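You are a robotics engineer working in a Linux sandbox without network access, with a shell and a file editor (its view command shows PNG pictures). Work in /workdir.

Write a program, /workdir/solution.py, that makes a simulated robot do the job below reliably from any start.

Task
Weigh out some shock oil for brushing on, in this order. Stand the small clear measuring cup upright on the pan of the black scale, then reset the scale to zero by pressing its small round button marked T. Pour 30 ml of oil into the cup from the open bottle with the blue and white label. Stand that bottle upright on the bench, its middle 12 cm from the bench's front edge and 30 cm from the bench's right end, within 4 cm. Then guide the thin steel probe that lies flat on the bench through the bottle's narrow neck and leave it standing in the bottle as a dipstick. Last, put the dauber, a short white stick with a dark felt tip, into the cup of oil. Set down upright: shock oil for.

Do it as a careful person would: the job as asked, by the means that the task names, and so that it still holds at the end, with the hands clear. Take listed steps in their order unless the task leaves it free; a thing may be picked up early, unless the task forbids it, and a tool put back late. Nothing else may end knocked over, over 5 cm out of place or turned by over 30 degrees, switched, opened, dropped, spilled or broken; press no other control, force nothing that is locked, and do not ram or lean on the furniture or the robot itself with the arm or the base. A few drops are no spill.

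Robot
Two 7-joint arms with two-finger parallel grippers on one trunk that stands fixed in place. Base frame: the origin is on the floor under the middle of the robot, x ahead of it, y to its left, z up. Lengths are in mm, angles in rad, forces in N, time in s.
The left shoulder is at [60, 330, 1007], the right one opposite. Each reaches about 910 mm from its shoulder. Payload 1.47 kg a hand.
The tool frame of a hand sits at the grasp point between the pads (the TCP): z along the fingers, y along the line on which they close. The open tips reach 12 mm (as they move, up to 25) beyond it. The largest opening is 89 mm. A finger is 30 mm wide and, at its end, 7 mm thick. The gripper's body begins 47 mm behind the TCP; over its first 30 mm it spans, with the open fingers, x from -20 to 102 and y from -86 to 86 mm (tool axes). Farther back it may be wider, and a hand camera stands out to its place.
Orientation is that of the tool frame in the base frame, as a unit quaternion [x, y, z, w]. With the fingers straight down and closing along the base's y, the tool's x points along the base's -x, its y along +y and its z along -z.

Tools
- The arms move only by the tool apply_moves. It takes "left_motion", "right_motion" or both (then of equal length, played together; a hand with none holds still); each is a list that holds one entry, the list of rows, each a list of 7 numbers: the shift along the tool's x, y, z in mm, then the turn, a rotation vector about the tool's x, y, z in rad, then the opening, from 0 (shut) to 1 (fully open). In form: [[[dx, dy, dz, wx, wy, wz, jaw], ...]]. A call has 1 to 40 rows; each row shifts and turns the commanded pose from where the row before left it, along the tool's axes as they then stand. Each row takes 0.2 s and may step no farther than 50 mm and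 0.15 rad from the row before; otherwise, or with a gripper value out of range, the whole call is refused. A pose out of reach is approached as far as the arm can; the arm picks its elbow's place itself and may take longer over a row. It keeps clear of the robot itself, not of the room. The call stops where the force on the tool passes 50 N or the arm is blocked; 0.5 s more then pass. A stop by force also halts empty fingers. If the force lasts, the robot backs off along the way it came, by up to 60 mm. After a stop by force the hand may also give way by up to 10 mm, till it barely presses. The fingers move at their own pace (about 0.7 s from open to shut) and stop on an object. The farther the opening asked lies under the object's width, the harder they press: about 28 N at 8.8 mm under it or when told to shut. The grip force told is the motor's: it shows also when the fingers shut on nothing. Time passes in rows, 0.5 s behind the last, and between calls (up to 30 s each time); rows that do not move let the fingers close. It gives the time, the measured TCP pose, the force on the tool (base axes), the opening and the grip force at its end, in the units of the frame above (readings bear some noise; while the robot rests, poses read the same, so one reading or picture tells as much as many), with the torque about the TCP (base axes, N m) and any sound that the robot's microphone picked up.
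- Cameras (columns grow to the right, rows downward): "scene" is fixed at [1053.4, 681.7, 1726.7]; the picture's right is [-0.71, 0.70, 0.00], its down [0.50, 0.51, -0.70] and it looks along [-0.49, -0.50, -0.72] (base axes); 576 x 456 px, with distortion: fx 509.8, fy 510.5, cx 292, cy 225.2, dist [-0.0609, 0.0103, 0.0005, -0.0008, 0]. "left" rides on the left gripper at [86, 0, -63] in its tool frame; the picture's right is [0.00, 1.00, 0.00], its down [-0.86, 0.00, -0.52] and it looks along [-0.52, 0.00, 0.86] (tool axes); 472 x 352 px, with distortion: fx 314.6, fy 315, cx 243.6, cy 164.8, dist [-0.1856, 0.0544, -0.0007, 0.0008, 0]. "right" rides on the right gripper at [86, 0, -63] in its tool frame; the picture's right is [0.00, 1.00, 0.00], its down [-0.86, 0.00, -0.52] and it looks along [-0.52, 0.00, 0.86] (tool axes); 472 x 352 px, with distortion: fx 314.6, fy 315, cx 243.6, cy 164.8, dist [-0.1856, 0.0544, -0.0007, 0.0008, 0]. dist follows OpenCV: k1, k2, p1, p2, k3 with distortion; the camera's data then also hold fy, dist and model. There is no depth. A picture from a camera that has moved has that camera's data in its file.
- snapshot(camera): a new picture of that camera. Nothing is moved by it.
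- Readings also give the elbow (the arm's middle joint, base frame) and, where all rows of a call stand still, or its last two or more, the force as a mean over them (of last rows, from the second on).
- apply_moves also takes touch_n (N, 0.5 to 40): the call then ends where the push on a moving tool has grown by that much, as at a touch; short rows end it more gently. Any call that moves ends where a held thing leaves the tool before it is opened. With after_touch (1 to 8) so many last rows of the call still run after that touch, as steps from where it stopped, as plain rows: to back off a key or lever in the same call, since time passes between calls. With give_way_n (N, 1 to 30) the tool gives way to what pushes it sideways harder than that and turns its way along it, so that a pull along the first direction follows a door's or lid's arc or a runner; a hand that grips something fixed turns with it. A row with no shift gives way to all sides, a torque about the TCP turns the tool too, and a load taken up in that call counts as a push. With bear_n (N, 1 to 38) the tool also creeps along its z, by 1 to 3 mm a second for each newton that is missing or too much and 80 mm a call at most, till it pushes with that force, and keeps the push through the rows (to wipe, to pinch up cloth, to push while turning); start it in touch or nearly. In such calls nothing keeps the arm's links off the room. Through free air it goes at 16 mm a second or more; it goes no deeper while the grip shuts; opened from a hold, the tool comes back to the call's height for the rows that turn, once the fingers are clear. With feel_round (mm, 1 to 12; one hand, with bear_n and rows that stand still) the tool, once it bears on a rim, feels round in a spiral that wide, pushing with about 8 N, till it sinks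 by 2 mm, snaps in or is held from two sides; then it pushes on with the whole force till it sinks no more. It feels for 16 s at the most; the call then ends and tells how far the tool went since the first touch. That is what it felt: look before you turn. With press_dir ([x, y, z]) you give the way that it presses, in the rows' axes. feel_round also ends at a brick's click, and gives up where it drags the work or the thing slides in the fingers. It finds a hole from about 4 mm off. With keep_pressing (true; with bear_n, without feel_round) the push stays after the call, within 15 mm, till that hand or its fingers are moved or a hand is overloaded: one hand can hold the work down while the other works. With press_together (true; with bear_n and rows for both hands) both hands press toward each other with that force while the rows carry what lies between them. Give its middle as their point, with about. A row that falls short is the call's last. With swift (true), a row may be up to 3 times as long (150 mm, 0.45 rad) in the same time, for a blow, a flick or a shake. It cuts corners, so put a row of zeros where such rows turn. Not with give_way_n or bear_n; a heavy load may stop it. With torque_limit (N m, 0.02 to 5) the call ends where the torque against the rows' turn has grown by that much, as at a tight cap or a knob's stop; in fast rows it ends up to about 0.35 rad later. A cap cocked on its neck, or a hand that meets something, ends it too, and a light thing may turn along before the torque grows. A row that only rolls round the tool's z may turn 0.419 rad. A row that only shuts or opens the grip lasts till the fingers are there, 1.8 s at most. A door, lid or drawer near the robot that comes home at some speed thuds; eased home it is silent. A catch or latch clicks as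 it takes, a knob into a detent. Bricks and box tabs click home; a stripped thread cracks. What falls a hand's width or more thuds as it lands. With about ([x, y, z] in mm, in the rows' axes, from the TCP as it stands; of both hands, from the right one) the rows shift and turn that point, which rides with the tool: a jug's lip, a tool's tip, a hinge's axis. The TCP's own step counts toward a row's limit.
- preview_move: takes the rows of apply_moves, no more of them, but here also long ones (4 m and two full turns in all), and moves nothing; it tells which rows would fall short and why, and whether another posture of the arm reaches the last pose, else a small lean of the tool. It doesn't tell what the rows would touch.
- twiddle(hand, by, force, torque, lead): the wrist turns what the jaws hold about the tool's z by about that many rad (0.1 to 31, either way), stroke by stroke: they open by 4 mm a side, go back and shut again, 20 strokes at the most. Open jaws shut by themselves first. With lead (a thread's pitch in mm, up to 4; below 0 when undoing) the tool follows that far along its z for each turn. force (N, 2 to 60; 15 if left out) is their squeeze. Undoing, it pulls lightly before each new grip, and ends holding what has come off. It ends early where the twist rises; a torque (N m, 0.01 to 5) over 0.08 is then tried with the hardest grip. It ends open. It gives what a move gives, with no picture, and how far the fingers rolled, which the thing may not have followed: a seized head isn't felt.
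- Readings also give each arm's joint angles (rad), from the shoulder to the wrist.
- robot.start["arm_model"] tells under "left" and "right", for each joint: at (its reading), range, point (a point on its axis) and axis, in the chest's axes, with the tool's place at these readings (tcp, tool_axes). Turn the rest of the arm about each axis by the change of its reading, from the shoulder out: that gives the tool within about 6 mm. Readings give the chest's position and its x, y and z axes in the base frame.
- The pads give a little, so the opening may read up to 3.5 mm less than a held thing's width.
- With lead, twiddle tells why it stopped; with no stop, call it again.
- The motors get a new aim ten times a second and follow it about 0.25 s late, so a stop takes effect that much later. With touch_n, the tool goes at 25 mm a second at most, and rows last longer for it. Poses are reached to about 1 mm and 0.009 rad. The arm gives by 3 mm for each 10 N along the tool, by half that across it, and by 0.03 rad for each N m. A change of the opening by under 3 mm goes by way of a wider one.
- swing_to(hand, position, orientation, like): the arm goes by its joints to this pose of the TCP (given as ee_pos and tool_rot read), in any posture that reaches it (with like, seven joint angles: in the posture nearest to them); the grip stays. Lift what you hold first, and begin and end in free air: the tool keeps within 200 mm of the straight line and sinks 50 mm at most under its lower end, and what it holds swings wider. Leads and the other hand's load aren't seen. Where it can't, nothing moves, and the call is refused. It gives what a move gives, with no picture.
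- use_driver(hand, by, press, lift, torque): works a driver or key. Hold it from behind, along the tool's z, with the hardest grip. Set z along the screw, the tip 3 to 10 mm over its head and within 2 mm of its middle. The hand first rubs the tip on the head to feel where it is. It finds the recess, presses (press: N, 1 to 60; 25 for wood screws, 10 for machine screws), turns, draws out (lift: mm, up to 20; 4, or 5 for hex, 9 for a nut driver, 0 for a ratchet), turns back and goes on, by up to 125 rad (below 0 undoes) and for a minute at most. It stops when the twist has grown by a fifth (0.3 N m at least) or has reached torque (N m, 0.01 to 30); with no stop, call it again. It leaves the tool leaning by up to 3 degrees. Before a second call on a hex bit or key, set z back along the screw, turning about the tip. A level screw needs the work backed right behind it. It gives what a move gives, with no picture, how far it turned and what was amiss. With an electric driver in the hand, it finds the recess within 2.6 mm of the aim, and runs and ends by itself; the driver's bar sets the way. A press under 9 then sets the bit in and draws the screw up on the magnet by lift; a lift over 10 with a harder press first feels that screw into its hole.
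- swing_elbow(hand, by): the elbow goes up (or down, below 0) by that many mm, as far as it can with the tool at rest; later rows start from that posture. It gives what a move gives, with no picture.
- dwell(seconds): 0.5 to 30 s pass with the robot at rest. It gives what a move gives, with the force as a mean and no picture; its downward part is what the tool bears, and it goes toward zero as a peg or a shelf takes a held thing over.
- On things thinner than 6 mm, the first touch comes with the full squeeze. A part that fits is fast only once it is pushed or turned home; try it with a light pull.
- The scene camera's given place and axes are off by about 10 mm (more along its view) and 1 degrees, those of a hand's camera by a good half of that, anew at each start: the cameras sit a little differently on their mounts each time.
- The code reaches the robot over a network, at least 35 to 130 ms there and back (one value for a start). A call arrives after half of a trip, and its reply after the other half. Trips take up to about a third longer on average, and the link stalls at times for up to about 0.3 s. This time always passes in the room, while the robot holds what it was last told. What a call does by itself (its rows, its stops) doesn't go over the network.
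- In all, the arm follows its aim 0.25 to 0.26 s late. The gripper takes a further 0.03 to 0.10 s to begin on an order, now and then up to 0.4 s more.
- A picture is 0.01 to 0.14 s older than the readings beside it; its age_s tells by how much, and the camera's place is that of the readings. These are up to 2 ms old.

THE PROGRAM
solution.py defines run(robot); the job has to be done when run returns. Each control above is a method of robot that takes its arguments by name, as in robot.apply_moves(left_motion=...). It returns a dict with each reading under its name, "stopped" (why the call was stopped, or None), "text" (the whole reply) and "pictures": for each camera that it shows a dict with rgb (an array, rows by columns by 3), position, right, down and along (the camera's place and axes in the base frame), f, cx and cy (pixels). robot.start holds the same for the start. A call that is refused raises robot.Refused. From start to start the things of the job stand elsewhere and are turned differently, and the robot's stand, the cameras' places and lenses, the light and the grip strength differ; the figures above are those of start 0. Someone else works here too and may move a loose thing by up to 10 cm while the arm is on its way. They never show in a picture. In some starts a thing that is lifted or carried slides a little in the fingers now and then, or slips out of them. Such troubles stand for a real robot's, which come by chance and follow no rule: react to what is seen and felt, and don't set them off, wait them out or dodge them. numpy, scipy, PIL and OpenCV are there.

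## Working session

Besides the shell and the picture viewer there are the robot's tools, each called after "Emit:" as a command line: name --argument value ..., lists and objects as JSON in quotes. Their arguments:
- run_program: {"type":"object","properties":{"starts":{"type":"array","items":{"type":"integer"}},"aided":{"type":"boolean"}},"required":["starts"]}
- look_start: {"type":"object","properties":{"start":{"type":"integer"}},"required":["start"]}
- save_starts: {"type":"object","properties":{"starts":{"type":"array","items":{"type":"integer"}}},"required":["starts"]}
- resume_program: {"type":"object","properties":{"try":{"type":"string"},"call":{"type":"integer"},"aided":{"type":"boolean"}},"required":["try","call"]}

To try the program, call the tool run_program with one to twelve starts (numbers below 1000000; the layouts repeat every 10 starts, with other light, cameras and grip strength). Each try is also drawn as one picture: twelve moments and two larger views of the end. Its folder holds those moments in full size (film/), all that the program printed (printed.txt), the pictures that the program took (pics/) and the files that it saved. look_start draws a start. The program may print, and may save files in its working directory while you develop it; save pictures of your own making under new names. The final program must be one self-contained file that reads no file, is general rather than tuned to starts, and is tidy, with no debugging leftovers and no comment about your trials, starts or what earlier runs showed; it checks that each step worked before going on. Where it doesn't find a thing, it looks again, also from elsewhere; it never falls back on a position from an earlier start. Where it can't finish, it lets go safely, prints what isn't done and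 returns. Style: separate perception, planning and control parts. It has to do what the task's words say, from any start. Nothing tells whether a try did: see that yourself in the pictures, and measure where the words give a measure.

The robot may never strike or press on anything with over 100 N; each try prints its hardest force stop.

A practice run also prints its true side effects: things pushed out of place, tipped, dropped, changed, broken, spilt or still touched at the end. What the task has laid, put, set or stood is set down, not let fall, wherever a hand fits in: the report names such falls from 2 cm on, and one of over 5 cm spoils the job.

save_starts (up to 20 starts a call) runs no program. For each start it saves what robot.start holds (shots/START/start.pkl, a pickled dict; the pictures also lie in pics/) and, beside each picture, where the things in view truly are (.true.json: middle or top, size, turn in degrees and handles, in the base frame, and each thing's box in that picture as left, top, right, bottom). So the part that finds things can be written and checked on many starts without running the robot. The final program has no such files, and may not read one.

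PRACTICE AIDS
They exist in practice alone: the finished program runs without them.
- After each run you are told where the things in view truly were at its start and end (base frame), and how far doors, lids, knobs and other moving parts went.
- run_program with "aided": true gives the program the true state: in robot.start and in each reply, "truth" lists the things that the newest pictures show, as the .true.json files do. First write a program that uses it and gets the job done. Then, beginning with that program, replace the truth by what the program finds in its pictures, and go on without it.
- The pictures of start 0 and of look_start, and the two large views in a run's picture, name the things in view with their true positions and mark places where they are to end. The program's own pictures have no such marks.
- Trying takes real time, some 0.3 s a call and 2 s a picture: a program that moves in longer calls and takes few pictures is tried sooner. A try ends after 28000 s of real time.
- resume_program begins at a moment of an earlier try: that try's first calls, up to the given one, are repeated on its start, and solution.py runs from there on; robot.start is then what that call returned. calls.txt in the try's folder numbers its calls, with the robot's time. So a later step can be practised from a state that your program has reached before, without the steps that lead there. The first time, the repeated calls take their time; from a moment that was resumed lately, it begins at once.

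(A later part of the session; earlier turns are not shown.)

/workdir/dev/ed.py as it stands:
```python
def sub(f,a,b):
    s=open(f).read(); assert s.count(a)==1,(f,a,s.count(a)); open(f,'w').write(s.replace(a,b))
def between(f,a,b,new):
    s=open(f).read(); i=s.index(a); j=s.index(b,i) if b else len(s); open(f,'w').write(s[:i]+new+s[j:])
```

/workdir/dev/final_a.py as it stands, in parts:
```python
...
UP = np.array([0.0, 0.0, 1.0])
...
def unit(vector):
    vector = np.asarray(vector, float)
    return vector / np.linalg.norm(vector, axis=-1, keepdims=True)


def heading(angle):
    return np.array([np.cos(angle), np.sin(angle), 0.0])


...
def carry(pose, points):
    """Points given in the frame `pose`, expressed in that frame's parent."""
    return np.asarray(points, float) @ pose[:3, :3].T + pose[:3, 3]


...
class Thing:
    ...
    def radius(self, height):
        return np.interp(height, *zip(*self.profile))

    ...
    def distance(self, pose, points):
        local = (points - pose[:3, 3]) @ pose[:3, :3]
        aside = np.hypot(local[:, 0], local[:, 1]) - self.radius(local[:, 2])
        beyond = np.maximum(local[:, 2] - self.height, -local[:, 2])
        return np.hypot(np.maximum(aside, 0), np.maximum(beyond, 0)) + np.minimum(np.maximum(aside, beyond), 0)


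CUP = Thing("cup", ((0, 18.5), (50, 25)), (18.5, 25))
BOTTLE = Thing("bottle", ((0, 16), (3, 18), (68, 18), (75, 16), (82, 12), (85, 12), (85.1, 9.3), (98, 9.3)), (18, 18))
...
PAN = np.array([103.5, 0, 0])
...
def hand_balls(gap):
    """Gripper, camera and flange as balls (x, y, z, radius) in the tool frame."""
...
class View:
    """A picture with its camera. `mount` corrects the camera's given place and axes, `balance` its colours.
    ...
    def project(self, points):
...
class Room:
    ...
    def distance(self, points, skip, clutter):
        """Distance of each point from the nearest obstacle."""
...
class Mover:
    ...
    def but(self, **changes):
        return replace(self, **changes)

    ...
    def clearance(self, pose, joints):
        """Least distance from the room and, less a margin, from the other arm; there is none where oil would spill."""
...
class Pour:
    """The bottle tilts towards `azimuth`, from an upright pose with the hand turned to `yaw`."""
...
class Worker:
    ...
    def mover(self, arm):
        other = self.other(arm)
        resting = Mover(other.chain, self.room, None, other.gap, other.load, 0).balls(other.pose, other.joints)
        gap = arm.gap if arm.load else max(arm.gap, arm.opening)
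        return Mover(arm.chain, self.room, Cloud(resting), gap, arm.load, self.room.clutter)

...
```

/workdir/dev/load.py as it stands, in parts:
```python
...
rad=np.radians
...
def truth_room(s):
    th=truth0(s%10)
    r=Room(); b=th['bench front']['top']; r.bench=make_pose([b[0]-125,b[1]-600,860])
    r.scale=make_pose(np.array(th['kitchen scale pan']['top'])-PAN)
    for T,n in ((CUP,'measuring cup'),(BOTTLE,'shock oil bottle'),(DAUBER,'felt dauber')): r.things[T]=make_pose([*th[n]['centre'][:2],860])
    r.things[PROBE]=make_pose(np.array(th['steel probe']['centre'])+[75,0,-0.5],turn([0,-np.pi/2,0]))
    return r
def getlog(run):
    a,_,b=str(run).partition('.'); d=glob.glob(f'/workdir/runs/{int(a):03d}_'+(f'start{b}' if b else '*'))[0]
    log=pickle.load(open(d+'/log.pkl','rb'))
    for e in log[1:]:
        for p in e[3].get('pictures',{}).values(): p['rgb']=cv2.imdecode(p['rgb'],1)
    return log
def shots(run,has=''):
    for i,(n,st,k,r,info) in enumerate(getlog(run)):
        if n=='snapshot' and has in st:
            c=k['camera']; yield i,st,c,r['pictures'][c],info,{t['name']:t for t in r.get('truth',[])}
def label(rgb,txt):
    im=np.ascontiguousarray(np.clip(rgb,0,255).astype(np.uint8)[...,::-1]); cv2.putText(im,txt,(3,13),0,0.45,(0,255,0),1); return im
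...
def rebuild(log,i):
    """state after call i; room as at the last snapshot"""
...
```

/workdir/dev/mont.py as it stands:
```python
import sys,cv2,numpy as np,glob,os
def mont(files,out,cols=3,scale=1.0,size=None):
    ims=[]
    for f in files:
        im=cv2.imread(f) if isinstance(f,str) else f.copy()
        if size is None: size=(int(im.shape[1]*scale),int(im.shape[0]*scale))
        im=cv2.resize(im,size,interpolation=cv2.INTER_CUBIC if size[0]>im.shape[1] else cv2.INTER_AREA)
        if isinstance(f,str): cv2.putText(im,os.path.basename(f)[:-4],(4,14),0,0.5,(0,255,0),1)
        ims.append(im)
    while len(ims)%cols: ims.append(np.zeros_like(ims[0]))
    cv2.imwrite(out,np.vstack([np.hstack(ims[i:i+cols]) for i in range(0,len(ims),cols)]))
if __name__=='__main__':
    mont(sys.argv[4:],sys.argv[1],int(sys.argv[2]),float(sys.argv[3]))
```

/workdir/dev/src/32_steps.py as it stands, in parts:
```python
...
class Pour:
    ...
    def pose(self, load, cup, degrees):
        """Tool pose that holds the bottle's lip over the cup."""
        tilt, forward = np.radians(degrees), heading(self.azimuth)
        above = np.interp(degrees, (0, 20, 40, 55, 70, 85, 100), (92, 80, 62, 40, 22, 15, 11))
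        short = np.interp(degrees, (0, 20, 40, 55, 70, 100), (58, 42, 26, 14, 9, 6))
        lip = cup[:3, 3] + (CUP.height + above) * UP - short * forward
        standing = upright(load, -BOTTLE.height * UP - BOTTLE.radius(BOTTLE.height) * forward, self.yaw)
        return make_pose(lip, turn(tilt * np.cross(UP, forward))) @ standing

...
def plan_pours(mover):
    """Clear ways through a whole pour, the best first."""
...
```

View /workdir/runs/031_start977/film.png

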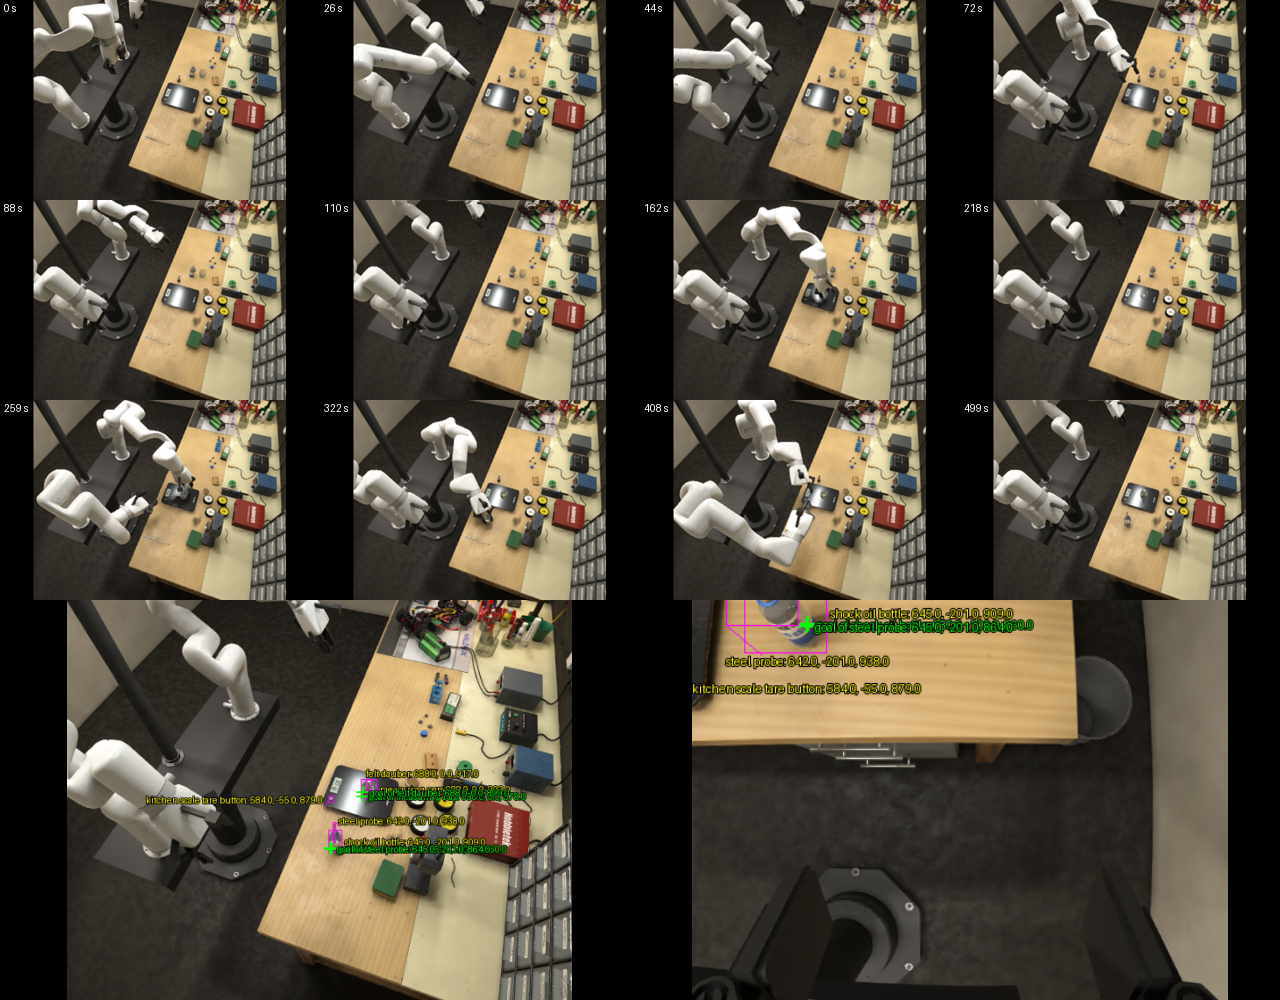

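```bash
cd /workdir/runs/031_start200; ls pics | grep png | tr '\n' ' '; echo; awk '{printf "%s:%s ",$1,substr($4,1,2)}' calls.txt; echo; cat pics/332_right.json | head -c 700
```

```text
000_left.png 000_right.png 000_scene.png 011_right.png 015_right.png 018_right.png 023_right.png 028_right.png 030_right.png 040_left.png 045_left.png 047_left.png 052_left.png 057_left.png 060_left.png 065_left.png 067_left.png 072_right.png 077_right.png 088_left.png 090_left.png 092_left.png 096_left.png 098_left.png 111_right.png 126_right.png 135_left.png 137_left.png 139_left.png 144_left.png 150_right.png 151_left.png 153_left.png 154_right.png 155_left.png 156_right.png 158_left.png 159_right.png 161_left.png 162_right.png 164_left.png 165_right.png 168_left.png 169_right.png 171_left.png 172_right.png 174_left.png 175_right.png 177_left.png 178_right.png 180_left.png 181_right.png 183_left.png 184_right.png 186_left.png 187_right.png 189_left.png 190_right.png 193_left.png 194_right.png 196_left.png 197_right.png 199_left.png 200_right.png 202_left.png 203_right.png 205_left.png 206_right.png 208_left.png 209_right.png 211_left.png 212_right.png 214_left.png 215_right.png 217_left.png 218_right.png 221_left.png 222_right.png 224_left.png 225_right.png 227_left.png 228_right.png 230_left.png 231_right.png 233_left.png 234_right.png 236_left.png 237_right.png 239_left.png 240_right.png 244_right.png 249_left.png 256_left.png 264_right.png 266_right.png 268_right.png 279_left.png 281_left.png 295_left.png 302_left.png 304_left.png 306_left.png 315_right.png 316_left.png 332_right.png 
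1:ap 2:ap 3:sw 4:ap 5:ap 6:sw 7:ap 8:sn 9:ap 10:sw 11:ap 12:sn 13:ap 14:sn 15:ap 16:sw 17:ap 18:sn 19:ap 20:sw 21:ap 22:sn 23:ap 24:sn 25:ap 26:ap 27:sw 28:ap 29:ap 30:sw 31:ap 32:sn 33:ap 34:sw 35:ap 36:sn 37:ap 38:sn 39:ap 40:sw 41:ap 42:sn 43:ap 44:sw 45:ap 46:sn 47:ap 48:sn 49:ap 50:sw 51:ap 52:sn 53:ap 54:sn 55:ap 56:sw 57:ap 58:sn 59:ap 60:sw 61:ap 62:sn 63:ap 64:sw 65:ap 66:ap 67:sw 68:ap 69:ap 70:sn 71:ap 72:sn 73:ap 74:sn 75:ap 76:ap 77:sn 78:ap 79:sn 80:ap 81:ap 82:ap 83:ap 84:ap 85:ap 86:ap 87:ap 88:sw 89:ap 90:sn 91:ap 92:sw 93:ap 94:ap 95:ap 96:ap 97:ap 98:ap 99:ap 100:ap 101:sw 102:ap 103:sn 104:ap 105:sw 106:ap 107:ap 108:sw 109:ap 110:sn 111:ap 112:sn 113:ap 114:sn 115:ap 116:ap 117:ap 118:sn 119:ap 120:ap 121:sw 122:ap 123:sn 124:sn 125:ap 126:sn 127:sn 128:sn 129:sn 130:ap 131:sn 132:sn 133:ap 134:sn 135:sn 136:ap 137:sn 138:sn 139:ap 140:sn 141:sn 142:ap 143:sn 144:sn 145:ap 146:sn 147:sn 148:ap 149:sn 150:sn 151:ap 152:sn 153:sn 154:ap 155:sn 156:sn 157:ap 158:sn 159:sn 160:ap 161:sn 162:sn 163:ap 164:sn 165:sn 166:ap 167:sn 168:sn 169:ap 170:sn 171:sn 172:ap 173:sn 174:sn 175:ap 176:sn 177:sn 178:ap 179:sn 180:sn 181:ap 182:sn 183:sn 184:ap 185:sn 186:sn 187:ap 188:sn 189:sn 190:ap 191:sn 192:sn 193:ap 194:sn 195:sn 196:ap 197:sn 198:sn 199:ap 200:sn 201:sn 202:ap 203:sn 204:sn 205:ap 206:sn 207:sn 208:ap 209:sn 210:sn 211:ap 212:dw 213:sn 214:ap 215:sw 216:ap 217:ap 218:sn 219:ap 220:ap 221:ap 222:ap 223:ap 224:sn 225:ap 226:sw 227:ap 228:ap 229:sw 230:ap 231:sn 232:ap 233:sn 234:ap 235:sn 236:ap 237:ap 238:ap 239:ap 240:ap 241:ap 242:ap 243:sw 244:ap 245:sn 246:ap 247:sn 248:ap 249:ap 250:ap 251:ap 252:ap 253:ap 254:ap 255:ap 256:ap 257:ap 258:ap 259:ap 260:sn 261:ap 262:ap 263:sw 264:ap 265:ap 266:sn 267:ap 268:sn 269:ap 270:sn 271:ap 272:ap 273:ap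 274:ap 275:ap 276:sw 277:ap 278:sn 279:sn 280:ap 281:ap 282:ap 283:ap 284:ap 285:ap 286:ap 287:ap 288:ap 289:sw 290:ap 291:ap 292:sw 293:ap 294:sn 295:ap 296:sw 297:ap 
{"position": [459.6, -91.7, 1051.9], "right": [0.7631, -0.6463, -0.0003], "down": [-0.5036, -0.5944, -0.6269], "along": [0.405, 0.4785, -0.7791], "f": 314.6, "cx": 243.6, "cy": 164.8, "fy": 315.0, "dist": [-0.1856, 0.0544, -0.0007, 0.0008, 0], "model": "radial", "age_s": 0.034}
```

```bash
cd /workdir/dev; cat > chk.py <<'E'
import sys,glob,os,cv2,numpy as np
from mont import mont
run=sys.argv[1]; dirs=sorted(glob.glob(f'/workdir/runs/{run}_start*'),key=lambda d:int(d.split('start')[-1]))
ims=[]
for d in dirs:
    calls=[l.split()[3] for l in open(d+'/calls.txt') if len(l.split())>3]
    pics=[p for p in sorted(glob.glob(d+'/pics/*.png')) if not os.path.basename(p).startswith('000')]
    snaps=[i for i,c in enumerate(calls) if c=='snapshot']; assert len(snaps)==len(pics),(d,len(snaps),len(pics))
    dw=[i for i,c in enumerate(calls) if c=='dwell']
    after=next(k for k,i in enumerate(snaps) if i>dw[-1])
    first_pair=next(k for k in range(len(snaps)-1) if snaps[k+1]==snaps[k]+1)
    for k,name in ((first_pair,'before pour'),(after,'after pour'),(len(pics)-7,'probe'),(len(pics)-1,'last')):
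        im=cv2.imread(pics[k]); cv2.putText(im,d.split('_')[-1]+' '+name,(4,20),0,0.7,(0,255,0),2); ims.append(im)
for j in range(0,len(ims),20): mont(ims[j:j+20],f'/workdir/tmp/chk_{run}_{j//20}.png',4,0.75)
E
python chk.py 031; ls /workdir/tmp/chk_031*
```

```text
/workdir/tmp/chk_031_0.png
/workdir/tmp/chk_031_1.png
```

View /workdir/tmp/chk_031_0.png

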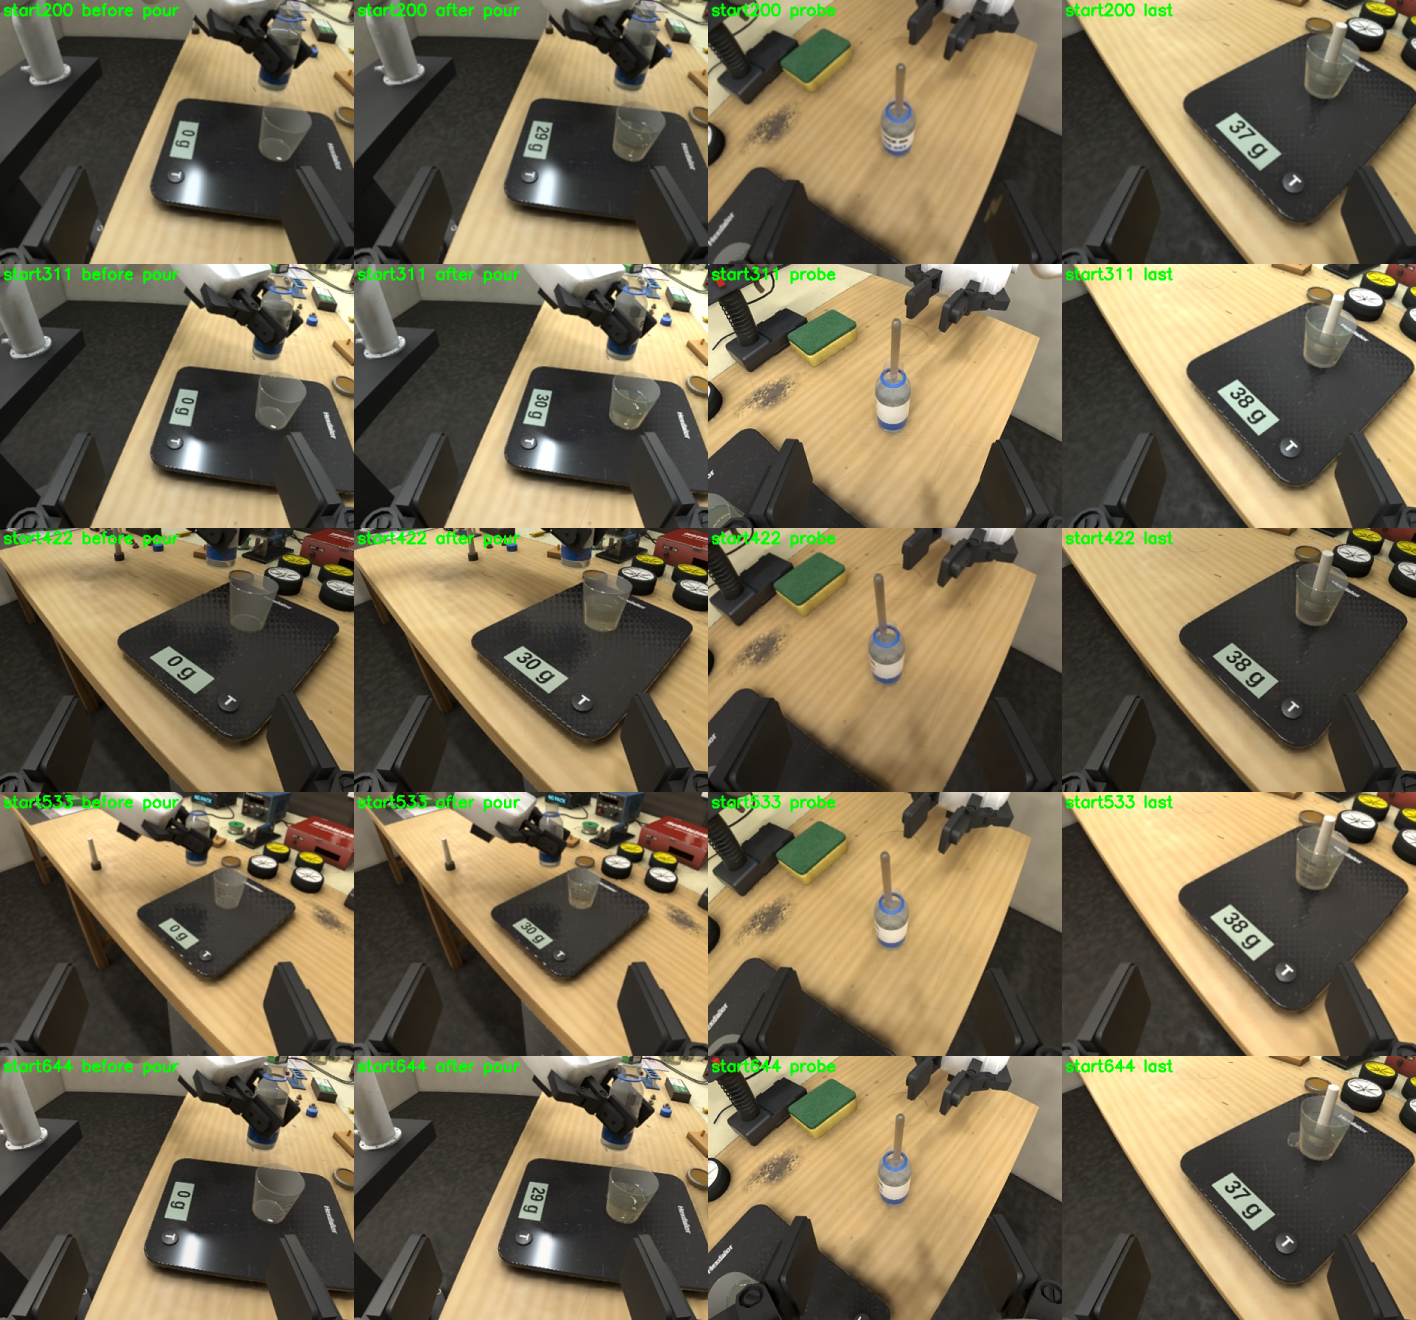

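View /workdir/tmp/chk_031_1.png

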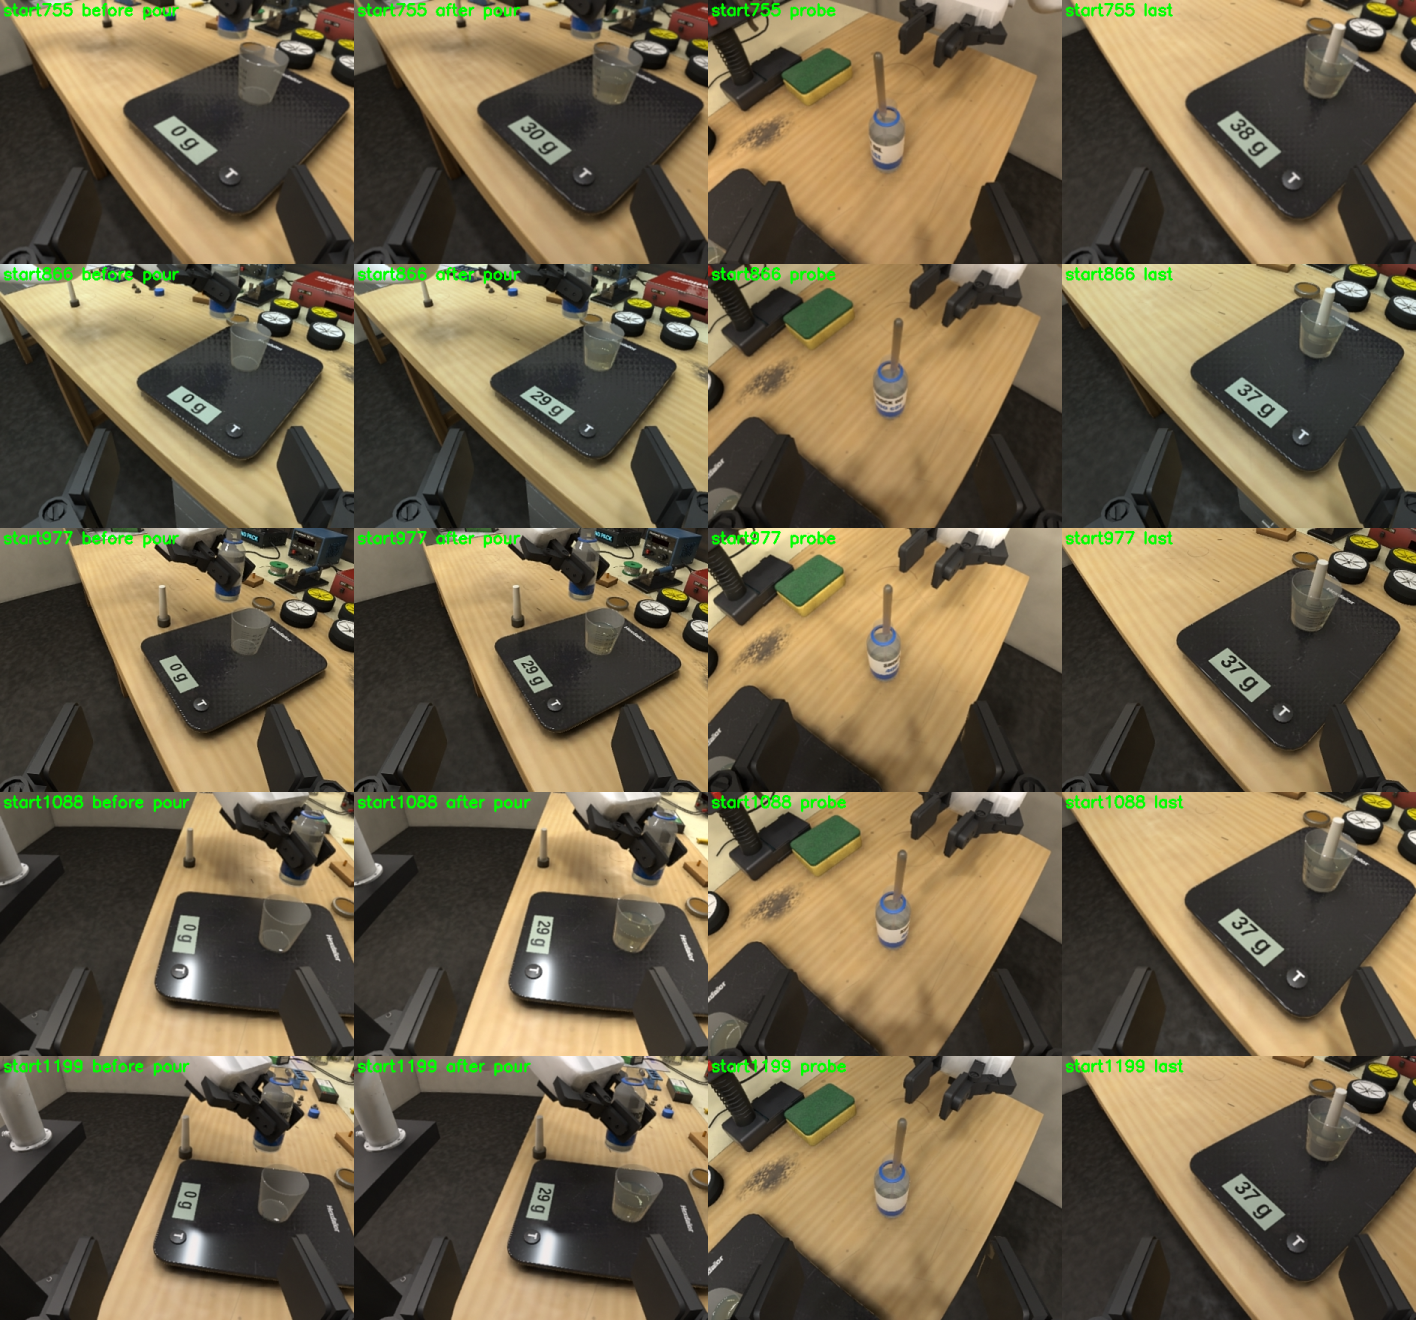

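```bash
cd /workdir/dev; python - <<'E'
import glob,os,cv2,numpy as np
from mont import mont
d='/workdir/runs/031_start644'
calls=[l.split()[3] for l in open(d+'/calls.txt') if len(l.split())>3]
pics=[p for p in sorted(glob.glob(d+'/pics/*.png')) if not os.path.basename(p).startswith('000')]
snaps=[i for i,c in enumerate(calls) if c=='snapshot']
dw=[i for i,c in enumerate(calls) if c=='dwell']
after=next(k for k,i in enumerate(snaps) if i>dw[-1]); first=next(k for k in range(len(snaps)-1) if snaps[k+1]==snaps[k]+1)
ks=[k for k in range(first,after+1) if 'right' in pics[k]]
print(len(ks))
sel=[ks[int(i)] for i in np.linspace(0,len(ks)-1,9)]
ims=[]
def crop(p,box):
    im=cv2.resize(cv2.imread(p)[box[1]:box[3],box[0]:box[2]],(400,320),interpolation=cv2.INTER_CUBIC); cv2.putText(im,os.path.basename(p),(4,16),0,0.55,(0,255,0),1); return im
for k in sel: ims.append(crop(pics[k],(220,70,440,246)))
ims.append(crop(pics[-3],(0,0,472,352))); ims.append(crop(pics[-2],(0,0,472,352))); ims.append(crop(pics[-1],(270,30,420,150)))
mont(ims,'/workdir/tmp/z644.png',3)
E
```

```text
31
```

View /workdir/tmp/z644.png

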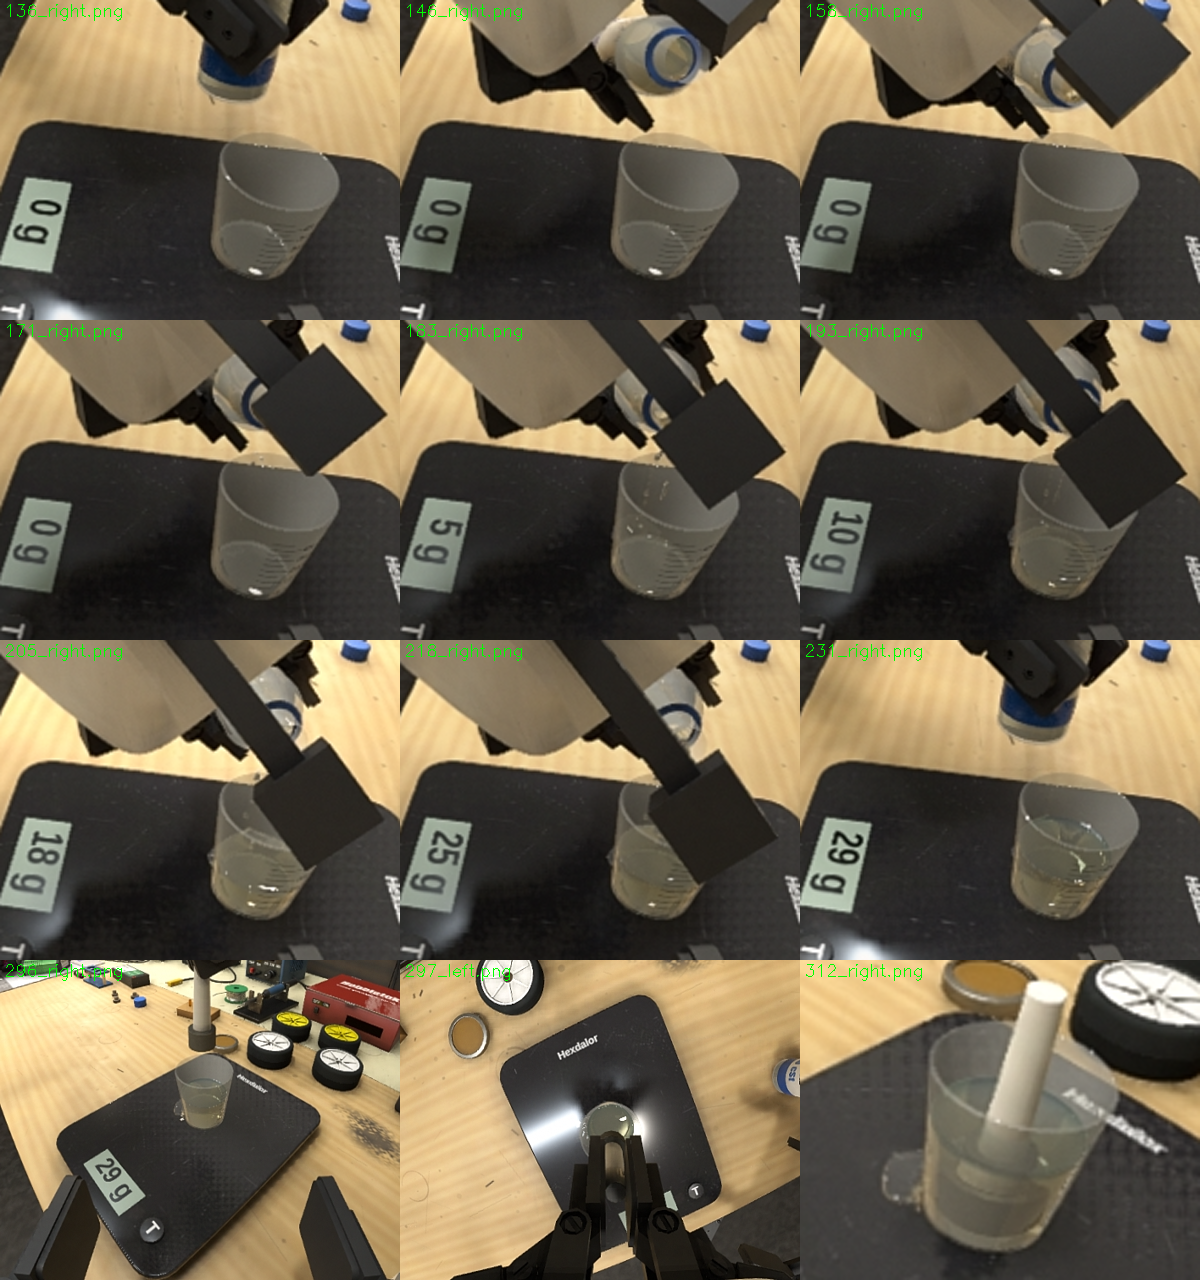

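```bash
cd /workdir/dev; export OMP_NUM_THREADS=1 OPENBLAS_NUM_THREADS=1; cat > puddle.py <<'E'
from load import *
import sys
ims=[]
for run in sys.argv[2:]:
    for d in sorted(glob.glob(f'/workdir/runs/{run}_start*'),key=lambda d:int(d.split('start')[-1])):
        s=int(d.split('start')[-1]); ps=sorted(glob.glob(d+'/pics/*.png'))
        if not ps: continue
        p=ps[-1]; pic=json.load(open(p[:-3]+'json')); pic['rgb']=cv2.imread(p)[...,::-1].copy()
        v=View(pic); c=v.project(carry(truth_room(s).scale,PAN)+15*UP).astype(int)
        im=cv2.copyMakeBorder(cv2.imread(p),80,80,80,80,cv2.BORDER_CONSTANT)[c[1]+30:c[1]+130,c[0]+15:c[0]+135]
        if im.shape[:2]!=(100,120): im=np.zeros((100,120,3),np.uint8)
        im=cv2.resize(np.uint8(255*(im/255)**0.7),(204,170),interpolation=cv2.INTER_CUBIC); cv2.putText(im,f'{run}.{s}',(3,14),0,0.5,(0,255,0),1); ims.append(im)
mont(ims,sys.argv[1],7)
E
python puddle.py /workdir/tmp/pud.png 026 029 030 031
```

```text
(no output)
```

View /workdir/tmp/pud.png

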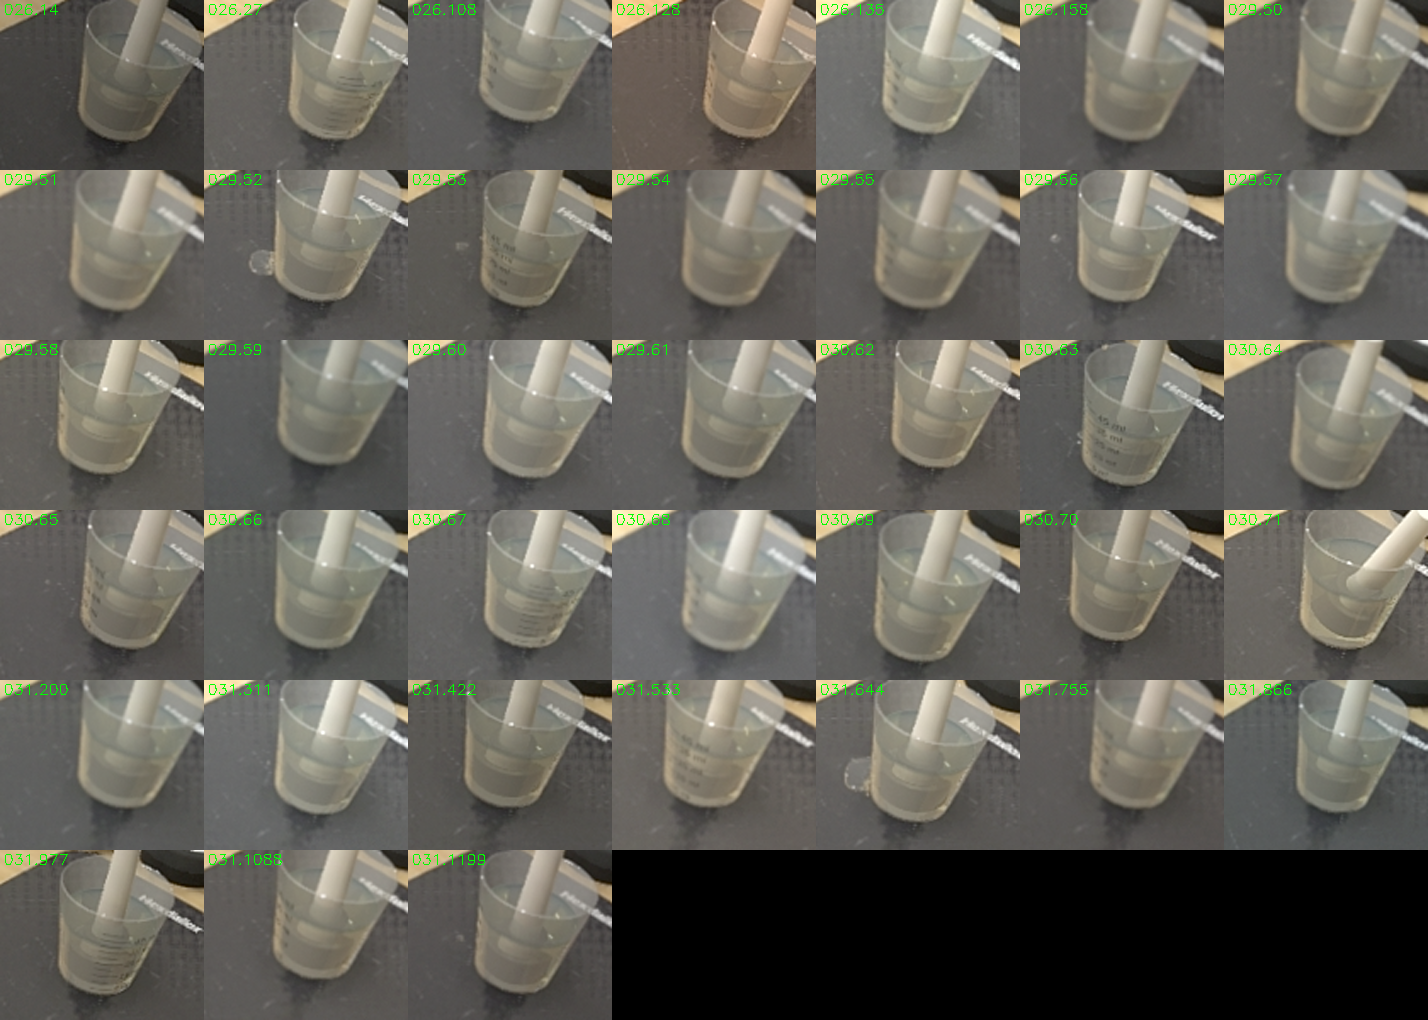

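```bash
cd /workdir/dev; export OMP_NUM_THREADS=1 OPENBLAS_NUM_THREADS=1; cat > t_lip.py <<'E'
from load import *
import sys
first=True
for run in sys.argv[1:]:
    rows=[]
    for i,st,c,pic,info,tr in shots(run,'tilt_bottle'):
        if 'shock oil bottle' not in tr or 'measuring cup' not in tr or c not in info['load']: continue
        b,cup=tr['shock oil bottle'],tr['measuring cup']
        if first: print(b,cup); first=False
        est=info['pose'][c]@info['load'][c][1]; ax=est[:3,2]; f=unit(ax*[1,1,0]); side=np.cross(UP,f)
        t=rad(b['tilt']); axt=np.sin(t)*f+np.cos(t)*UP; down=np.cos(t)*f-np.sin(t)*UP
        lip=np.array(b['centre'])+49*axt+9.3*down-np.array(cup['centre'])-25*UP
        rows.append((b['tilt'],lip@f,lip@side,lip[2]))
    rows=np.array(rows); print(run,len(rows),' | '.join(str(np.round(rows[k],0)) for k in (len(rows)//4,len(rows)//2,-1)))
E
python t_lip.py 29.50 29.51 29.52 29.53 29.54 29.55 29.56 29.57 29.58 29.59 29.60 29.61 30.62 30.63 30.64 30.65 30.66 30.67 30.68 30.69 30.70 30.71
python - <<'E'
from load import *
ims=[]
for run in ('29.52','30.68'):
    S=[(i,c,p,tr) for i,st,c,p,info,tr in shots(run,'tilt_bottle')]
    for cam in ('right','left'):
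        T=[s for s in S if s[1]==cam]
        for k in np.linspace(len(T)*0.35,len(T)-1,5).astype(int):
            i,c,p,tr=T[k]; v=View(p); q=v.project(np.array(tr['measuring cup']['centre'])+25*UP).astype(int); h=60 if cam=='right' else 110
            im=cv2.copyMakeBorder(p['rgb'],150,150,150,150,cv2.BORDER_CONSTANT)[q[1]+150-h:q[1]+150+h,q[0]+150-h:q[0]+150+h]
            ims.append(label(cv2.resize(np.ascontiguousarray(im),(290,290),interpolation=cv2.INTER_CUBIC),f"{run} {i} {tr['shock oil bottle']['tilt']}"))
mont(ims,'/workdir/tmp/stream.png',5)
E
```

```text
{'name': 'shock oil bottle', 'centre': [631.0, 56.0, 946.0], 'size': [36.0, 36.0, 98.0], 'yaw': -171.0, 'tilt': 60, 'foot_top_z': [903.0, 988.0]} {'name': 'measuring cup', 'centre': [638.0, 0.0, 903.0], 'size': [50.0, 49.0, 50.0], 'yaw': 94.0, 'tilt': 0, 'foot_top_z': [878.0, 928.0]}
29.50 29 [72. -6. -2. 20.] | [79. -6. -2. 17.] | [90. -4. -2. 14.]
29.51 29 [72. -8. -0. 20.] | [79. -6.  1. 17.] | [90. -5.  0. 14.]
29.52 29 [72. -9. -2. 20.] | [79. -8. -2. 18.] | [90. -8. -2. 14.]
29.53 28 [ 72. -10.   2.  21.] | [79. -7.  2. 18.] | [89. -7.  2. 15.]
29.54 29 [72. -7.  1. 21.] | [79. -7. -0. 17.] | [89. -7.  1. 15.]
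29.55 30 [71. -5. -2. 23.] | [79. -3. -2. 19.] | [90. -2. -2. 14.]
29.56 29 [72. -8.  1. 22.] | [79. -8.  2. 18.] | [90. -6.  2. 14.]
29.57 29 [72. -9.  0. 22.] | [79. -9.  0. 17.] | [90. -7.  0. 14.]
29.58 29 [72. -8. -0. 21.] | [79. -6.  0. 17.] | [90. -6. -1. 14.]
29.59 29 [72. -8.  3. 22.] | [79. -6.  4. 18.] | [90. -6.  5. 16.]
29.60 31 [ 70. -10.   3.  22.] | [78. -9.  3. 17.] | [90. -7.  2. 14.]
29.61 29 [72. -6.  1. 21.] | [79. -5.  1. 18.] | [90. -5.  1. 14.]
30.62 29 [72. -8. -0. 21.] | [79. -7.  1. 17.] | [90. -6.  1. 14.]
30.63 27 [72. -7.  2. 21.] | [80. -6.  1. 17.] | [90. -6.  2. 13.]
30.64 29 [72. -9. -1. 21.] | [79. -8. -2. 17.] | [90. -6. -2. 14.]
30.65 29 [72. -5. -2. 21.] | [79. -4. -2. 17.] | [90. -4. -2. 13.]
30.66 28 [73. -8. -3. 21.] | [80. -7. -3. 17.] | [90. -6. -3. 14.]
30.67 30 [71. -7.  0. 21.] | [79. -7. -1. 17.] | [90. -5. -0. 14.]
30.68 29 [72. -7. -2. 20.] | [79. -7. -2. 18.] | [90. -6. -1. 13.]
30.69 29 [72. -9. -2. 21.] | [79. -8. -2. 18.] | [90. -6. -3. 13.]
30.70 29 [72. -6. -3. 21.] | [79. -6. -3. 18.] | [90. -3. -3. 13.]
30.71 28 [72. -9. -0. 21.] | [79. -8. -0. 18.] | [89. -8.  1. 15.]
```

View /workdir/tmp/stream.png

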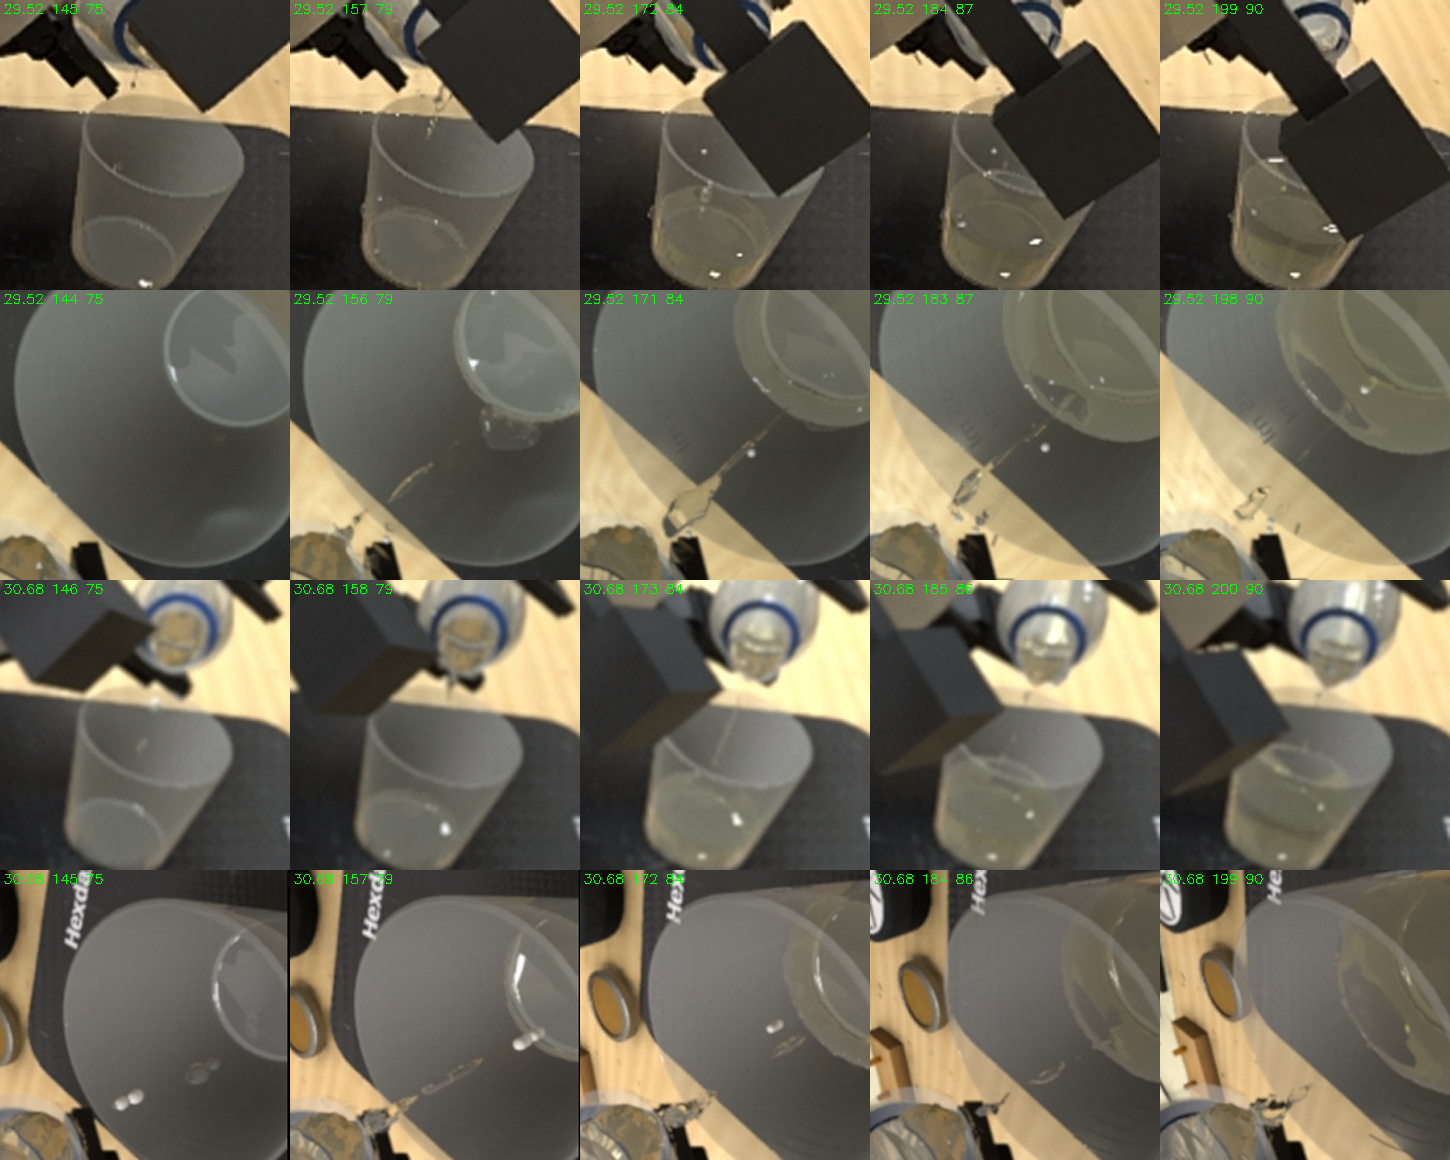

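```bash
cd /workdir/dev; export OMP_NUM_THREADS=1 OPENBLAS_NUM_THREADS=1; cat > t_lip2.py <<'E'
from load import *
import sys
hs=np.linspace(0,98,99); an=np.linspace(0,2*np.pi,72,endpoint=False)
SK=np.array([BOTTLE.radius(h)*heading(a)+h*UP for h in hs for a in an])
for run in sys.argv[1:]:
    log=getlog(run)
    i=next(i for i,e in enumerate(log) if 'pour_oil/bring' in (e[1] or ''))
    w=rebuild(log,i-1); arm=next(a for a in w.arms if a.load); m=w.mover(arm); cup=w.room.things[CUP]
    ways=plan_pours(m); b=ways[0]
    cl=[CUP.distance(cup,carry(b.pour.pose(arm.load,cup,d)@arm.load.pose,SK)).min() for d in (0,20,30,40,48,55,62,70,77,85,92,104)]
    print(run,len(ways),'hand',round(b.clearance,1),'slack',round(b.slack,2),np.round(np.degrees([b.pour.yaw,b.pour.azimuth])),np.round(cl).astype(int))
E
python t_lip2.py 30.70 30.71 30.62 30.63 30.66 30.68
python - <<'E'
from ed import *
sub('src/32_steps.py','''        """Tool pose that holds the bottle's lip over the cup."""''','''        """Tool pose that holds the bottle's lip over the cup: just past its middle, as oil creeps back under a lip."""''')
sub('src/32_steps.py','(92, 80, 62, 40, 22, 15, 11))','(92, 80, 62, 43, 29, 20, 14))')
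sub('src/32_steps.py','(58, 42, 26, 14, 9, 6))','(58, 42, 24, 7, -2, -2))')
E
echo new; python t_lip2.py 30.70 30.71 30.62 30.63 30.64 30.65 30.66 30.67 30.68 30.69; awk 'length>120 {print FILENAME": "FNR}' src/*.py
```

```text
30.70 8 hand 12.3 slack 1.0 [-55. -85.] [24 35 35 32 25 18 13  8  8  8  9 11]
30.71 12 hand 13.1 slack 1.0 [-49. -79.] [24 35 35 32 25 18 13  8  8  8  9 11]
30.62 8 hand 12.2 slack 1.0 [-68. -98.] [24 35 35 32 25 18 13  8  8  8  9 11]
30.63 8 hand 12.6 slack 1.0 [-55. -85.] [24 35 35 32 25 18 13  8  8  8  9 11]
30.66 11 hand 11.9 slack 1.0 [-51. -96.] [24 35 35 32 25 18 13  8  8  8  9 11]
30.68 11 hand 13.1 slack 1.0 [-62. -92.] [24 35 35 32 25 18 13  8  8  8  9 11]
newTraceback (most recent call last):
  File "/workdir/dev/t_lip2.py", line 9, in <module>
    ways=plan_pours(m); b=ways[0]
                          ~~~~^^^
IndexError: list index out of range
```

```bash
cd /workdir/dev; export OMP_NUM_THREADS=1 OPENBLAS_NUM_THREADS=1; cat > t_lip3.py <<'E'
from load import *
import sys
hs=np.linspace(0,98,99); an=np.linspace(0,2*np.pi,72,endpoint=False)
SK=np.array([BOTTLE.radius(h)*heading(a)+h*UP for h in hs for a in an])
log=getlog('30.70')
i=next(i for i,e in enumerate(log) if 'pour_oil/bring' in (e[1] or ''))
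w=rebuild(log,i-1); arm=next(a for a in w.arms if a.load); m=w.mover(arm).but(into=(CUP,),clutter=10); cup=w.room.things[CUP]
D=(0,20,30,40,48,55,62,70,77,85,92,104); print(D)
for across in (30,45,60,75):
    p=Pour(rad(-55-across),rad(-55)); hb=hand_balls(round(m.gap))
    P=[p.pose(arm.load,cup,d) for d in D]
    print(across,'all',np.round([m.clearance(q,None) for q in P]).astype(int),'hand-cup',np.round([(CUP.distance(cup,carry(q,hb[:,:3]))-hb[:,3]).min() for q in P]).astype(int),'bottle',np.round([CUP.distance(cup,carry(q@arm.load.pose,SK)).min() for q in P]).astype(int))
E
python t_lip3.py
```

```text
(0, 20, 30, 40, 48, 55, 62, 70, 77, 85, 92, 104)
30 all [25 24 17 12  8  8  9  9 12 15 17 21] hand-cup [25 24 17 12  8  8  9  9 12 15 17 21] bottle [24 35 34 30 23 16 13  9  9  9 10 13]
45 all [22 21 17 11  7  5  6  6 10 12 14 18] hand-cup [22 21 17 11  7  5  6  6 10 12 14 18] bottle [24 35 34 30 23 16 13  9  9  9 10 13]
60 all [21 22 19 13  5  2  3  3  6  9 11 14] hand-cup [21 22 19 13  5  2  3  3  6  9 11 14] bottle [24 35 34 30 23 16 13  9  9  9 10 13]
75 all [23 22 19 16  8  2  0  0  3  6  8 11] hand-cup [23 22 19 16  8  2  0  0  3  6  8 11] bottle [24 35 34 30 23 16 13  9  9  9 10 13]
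```

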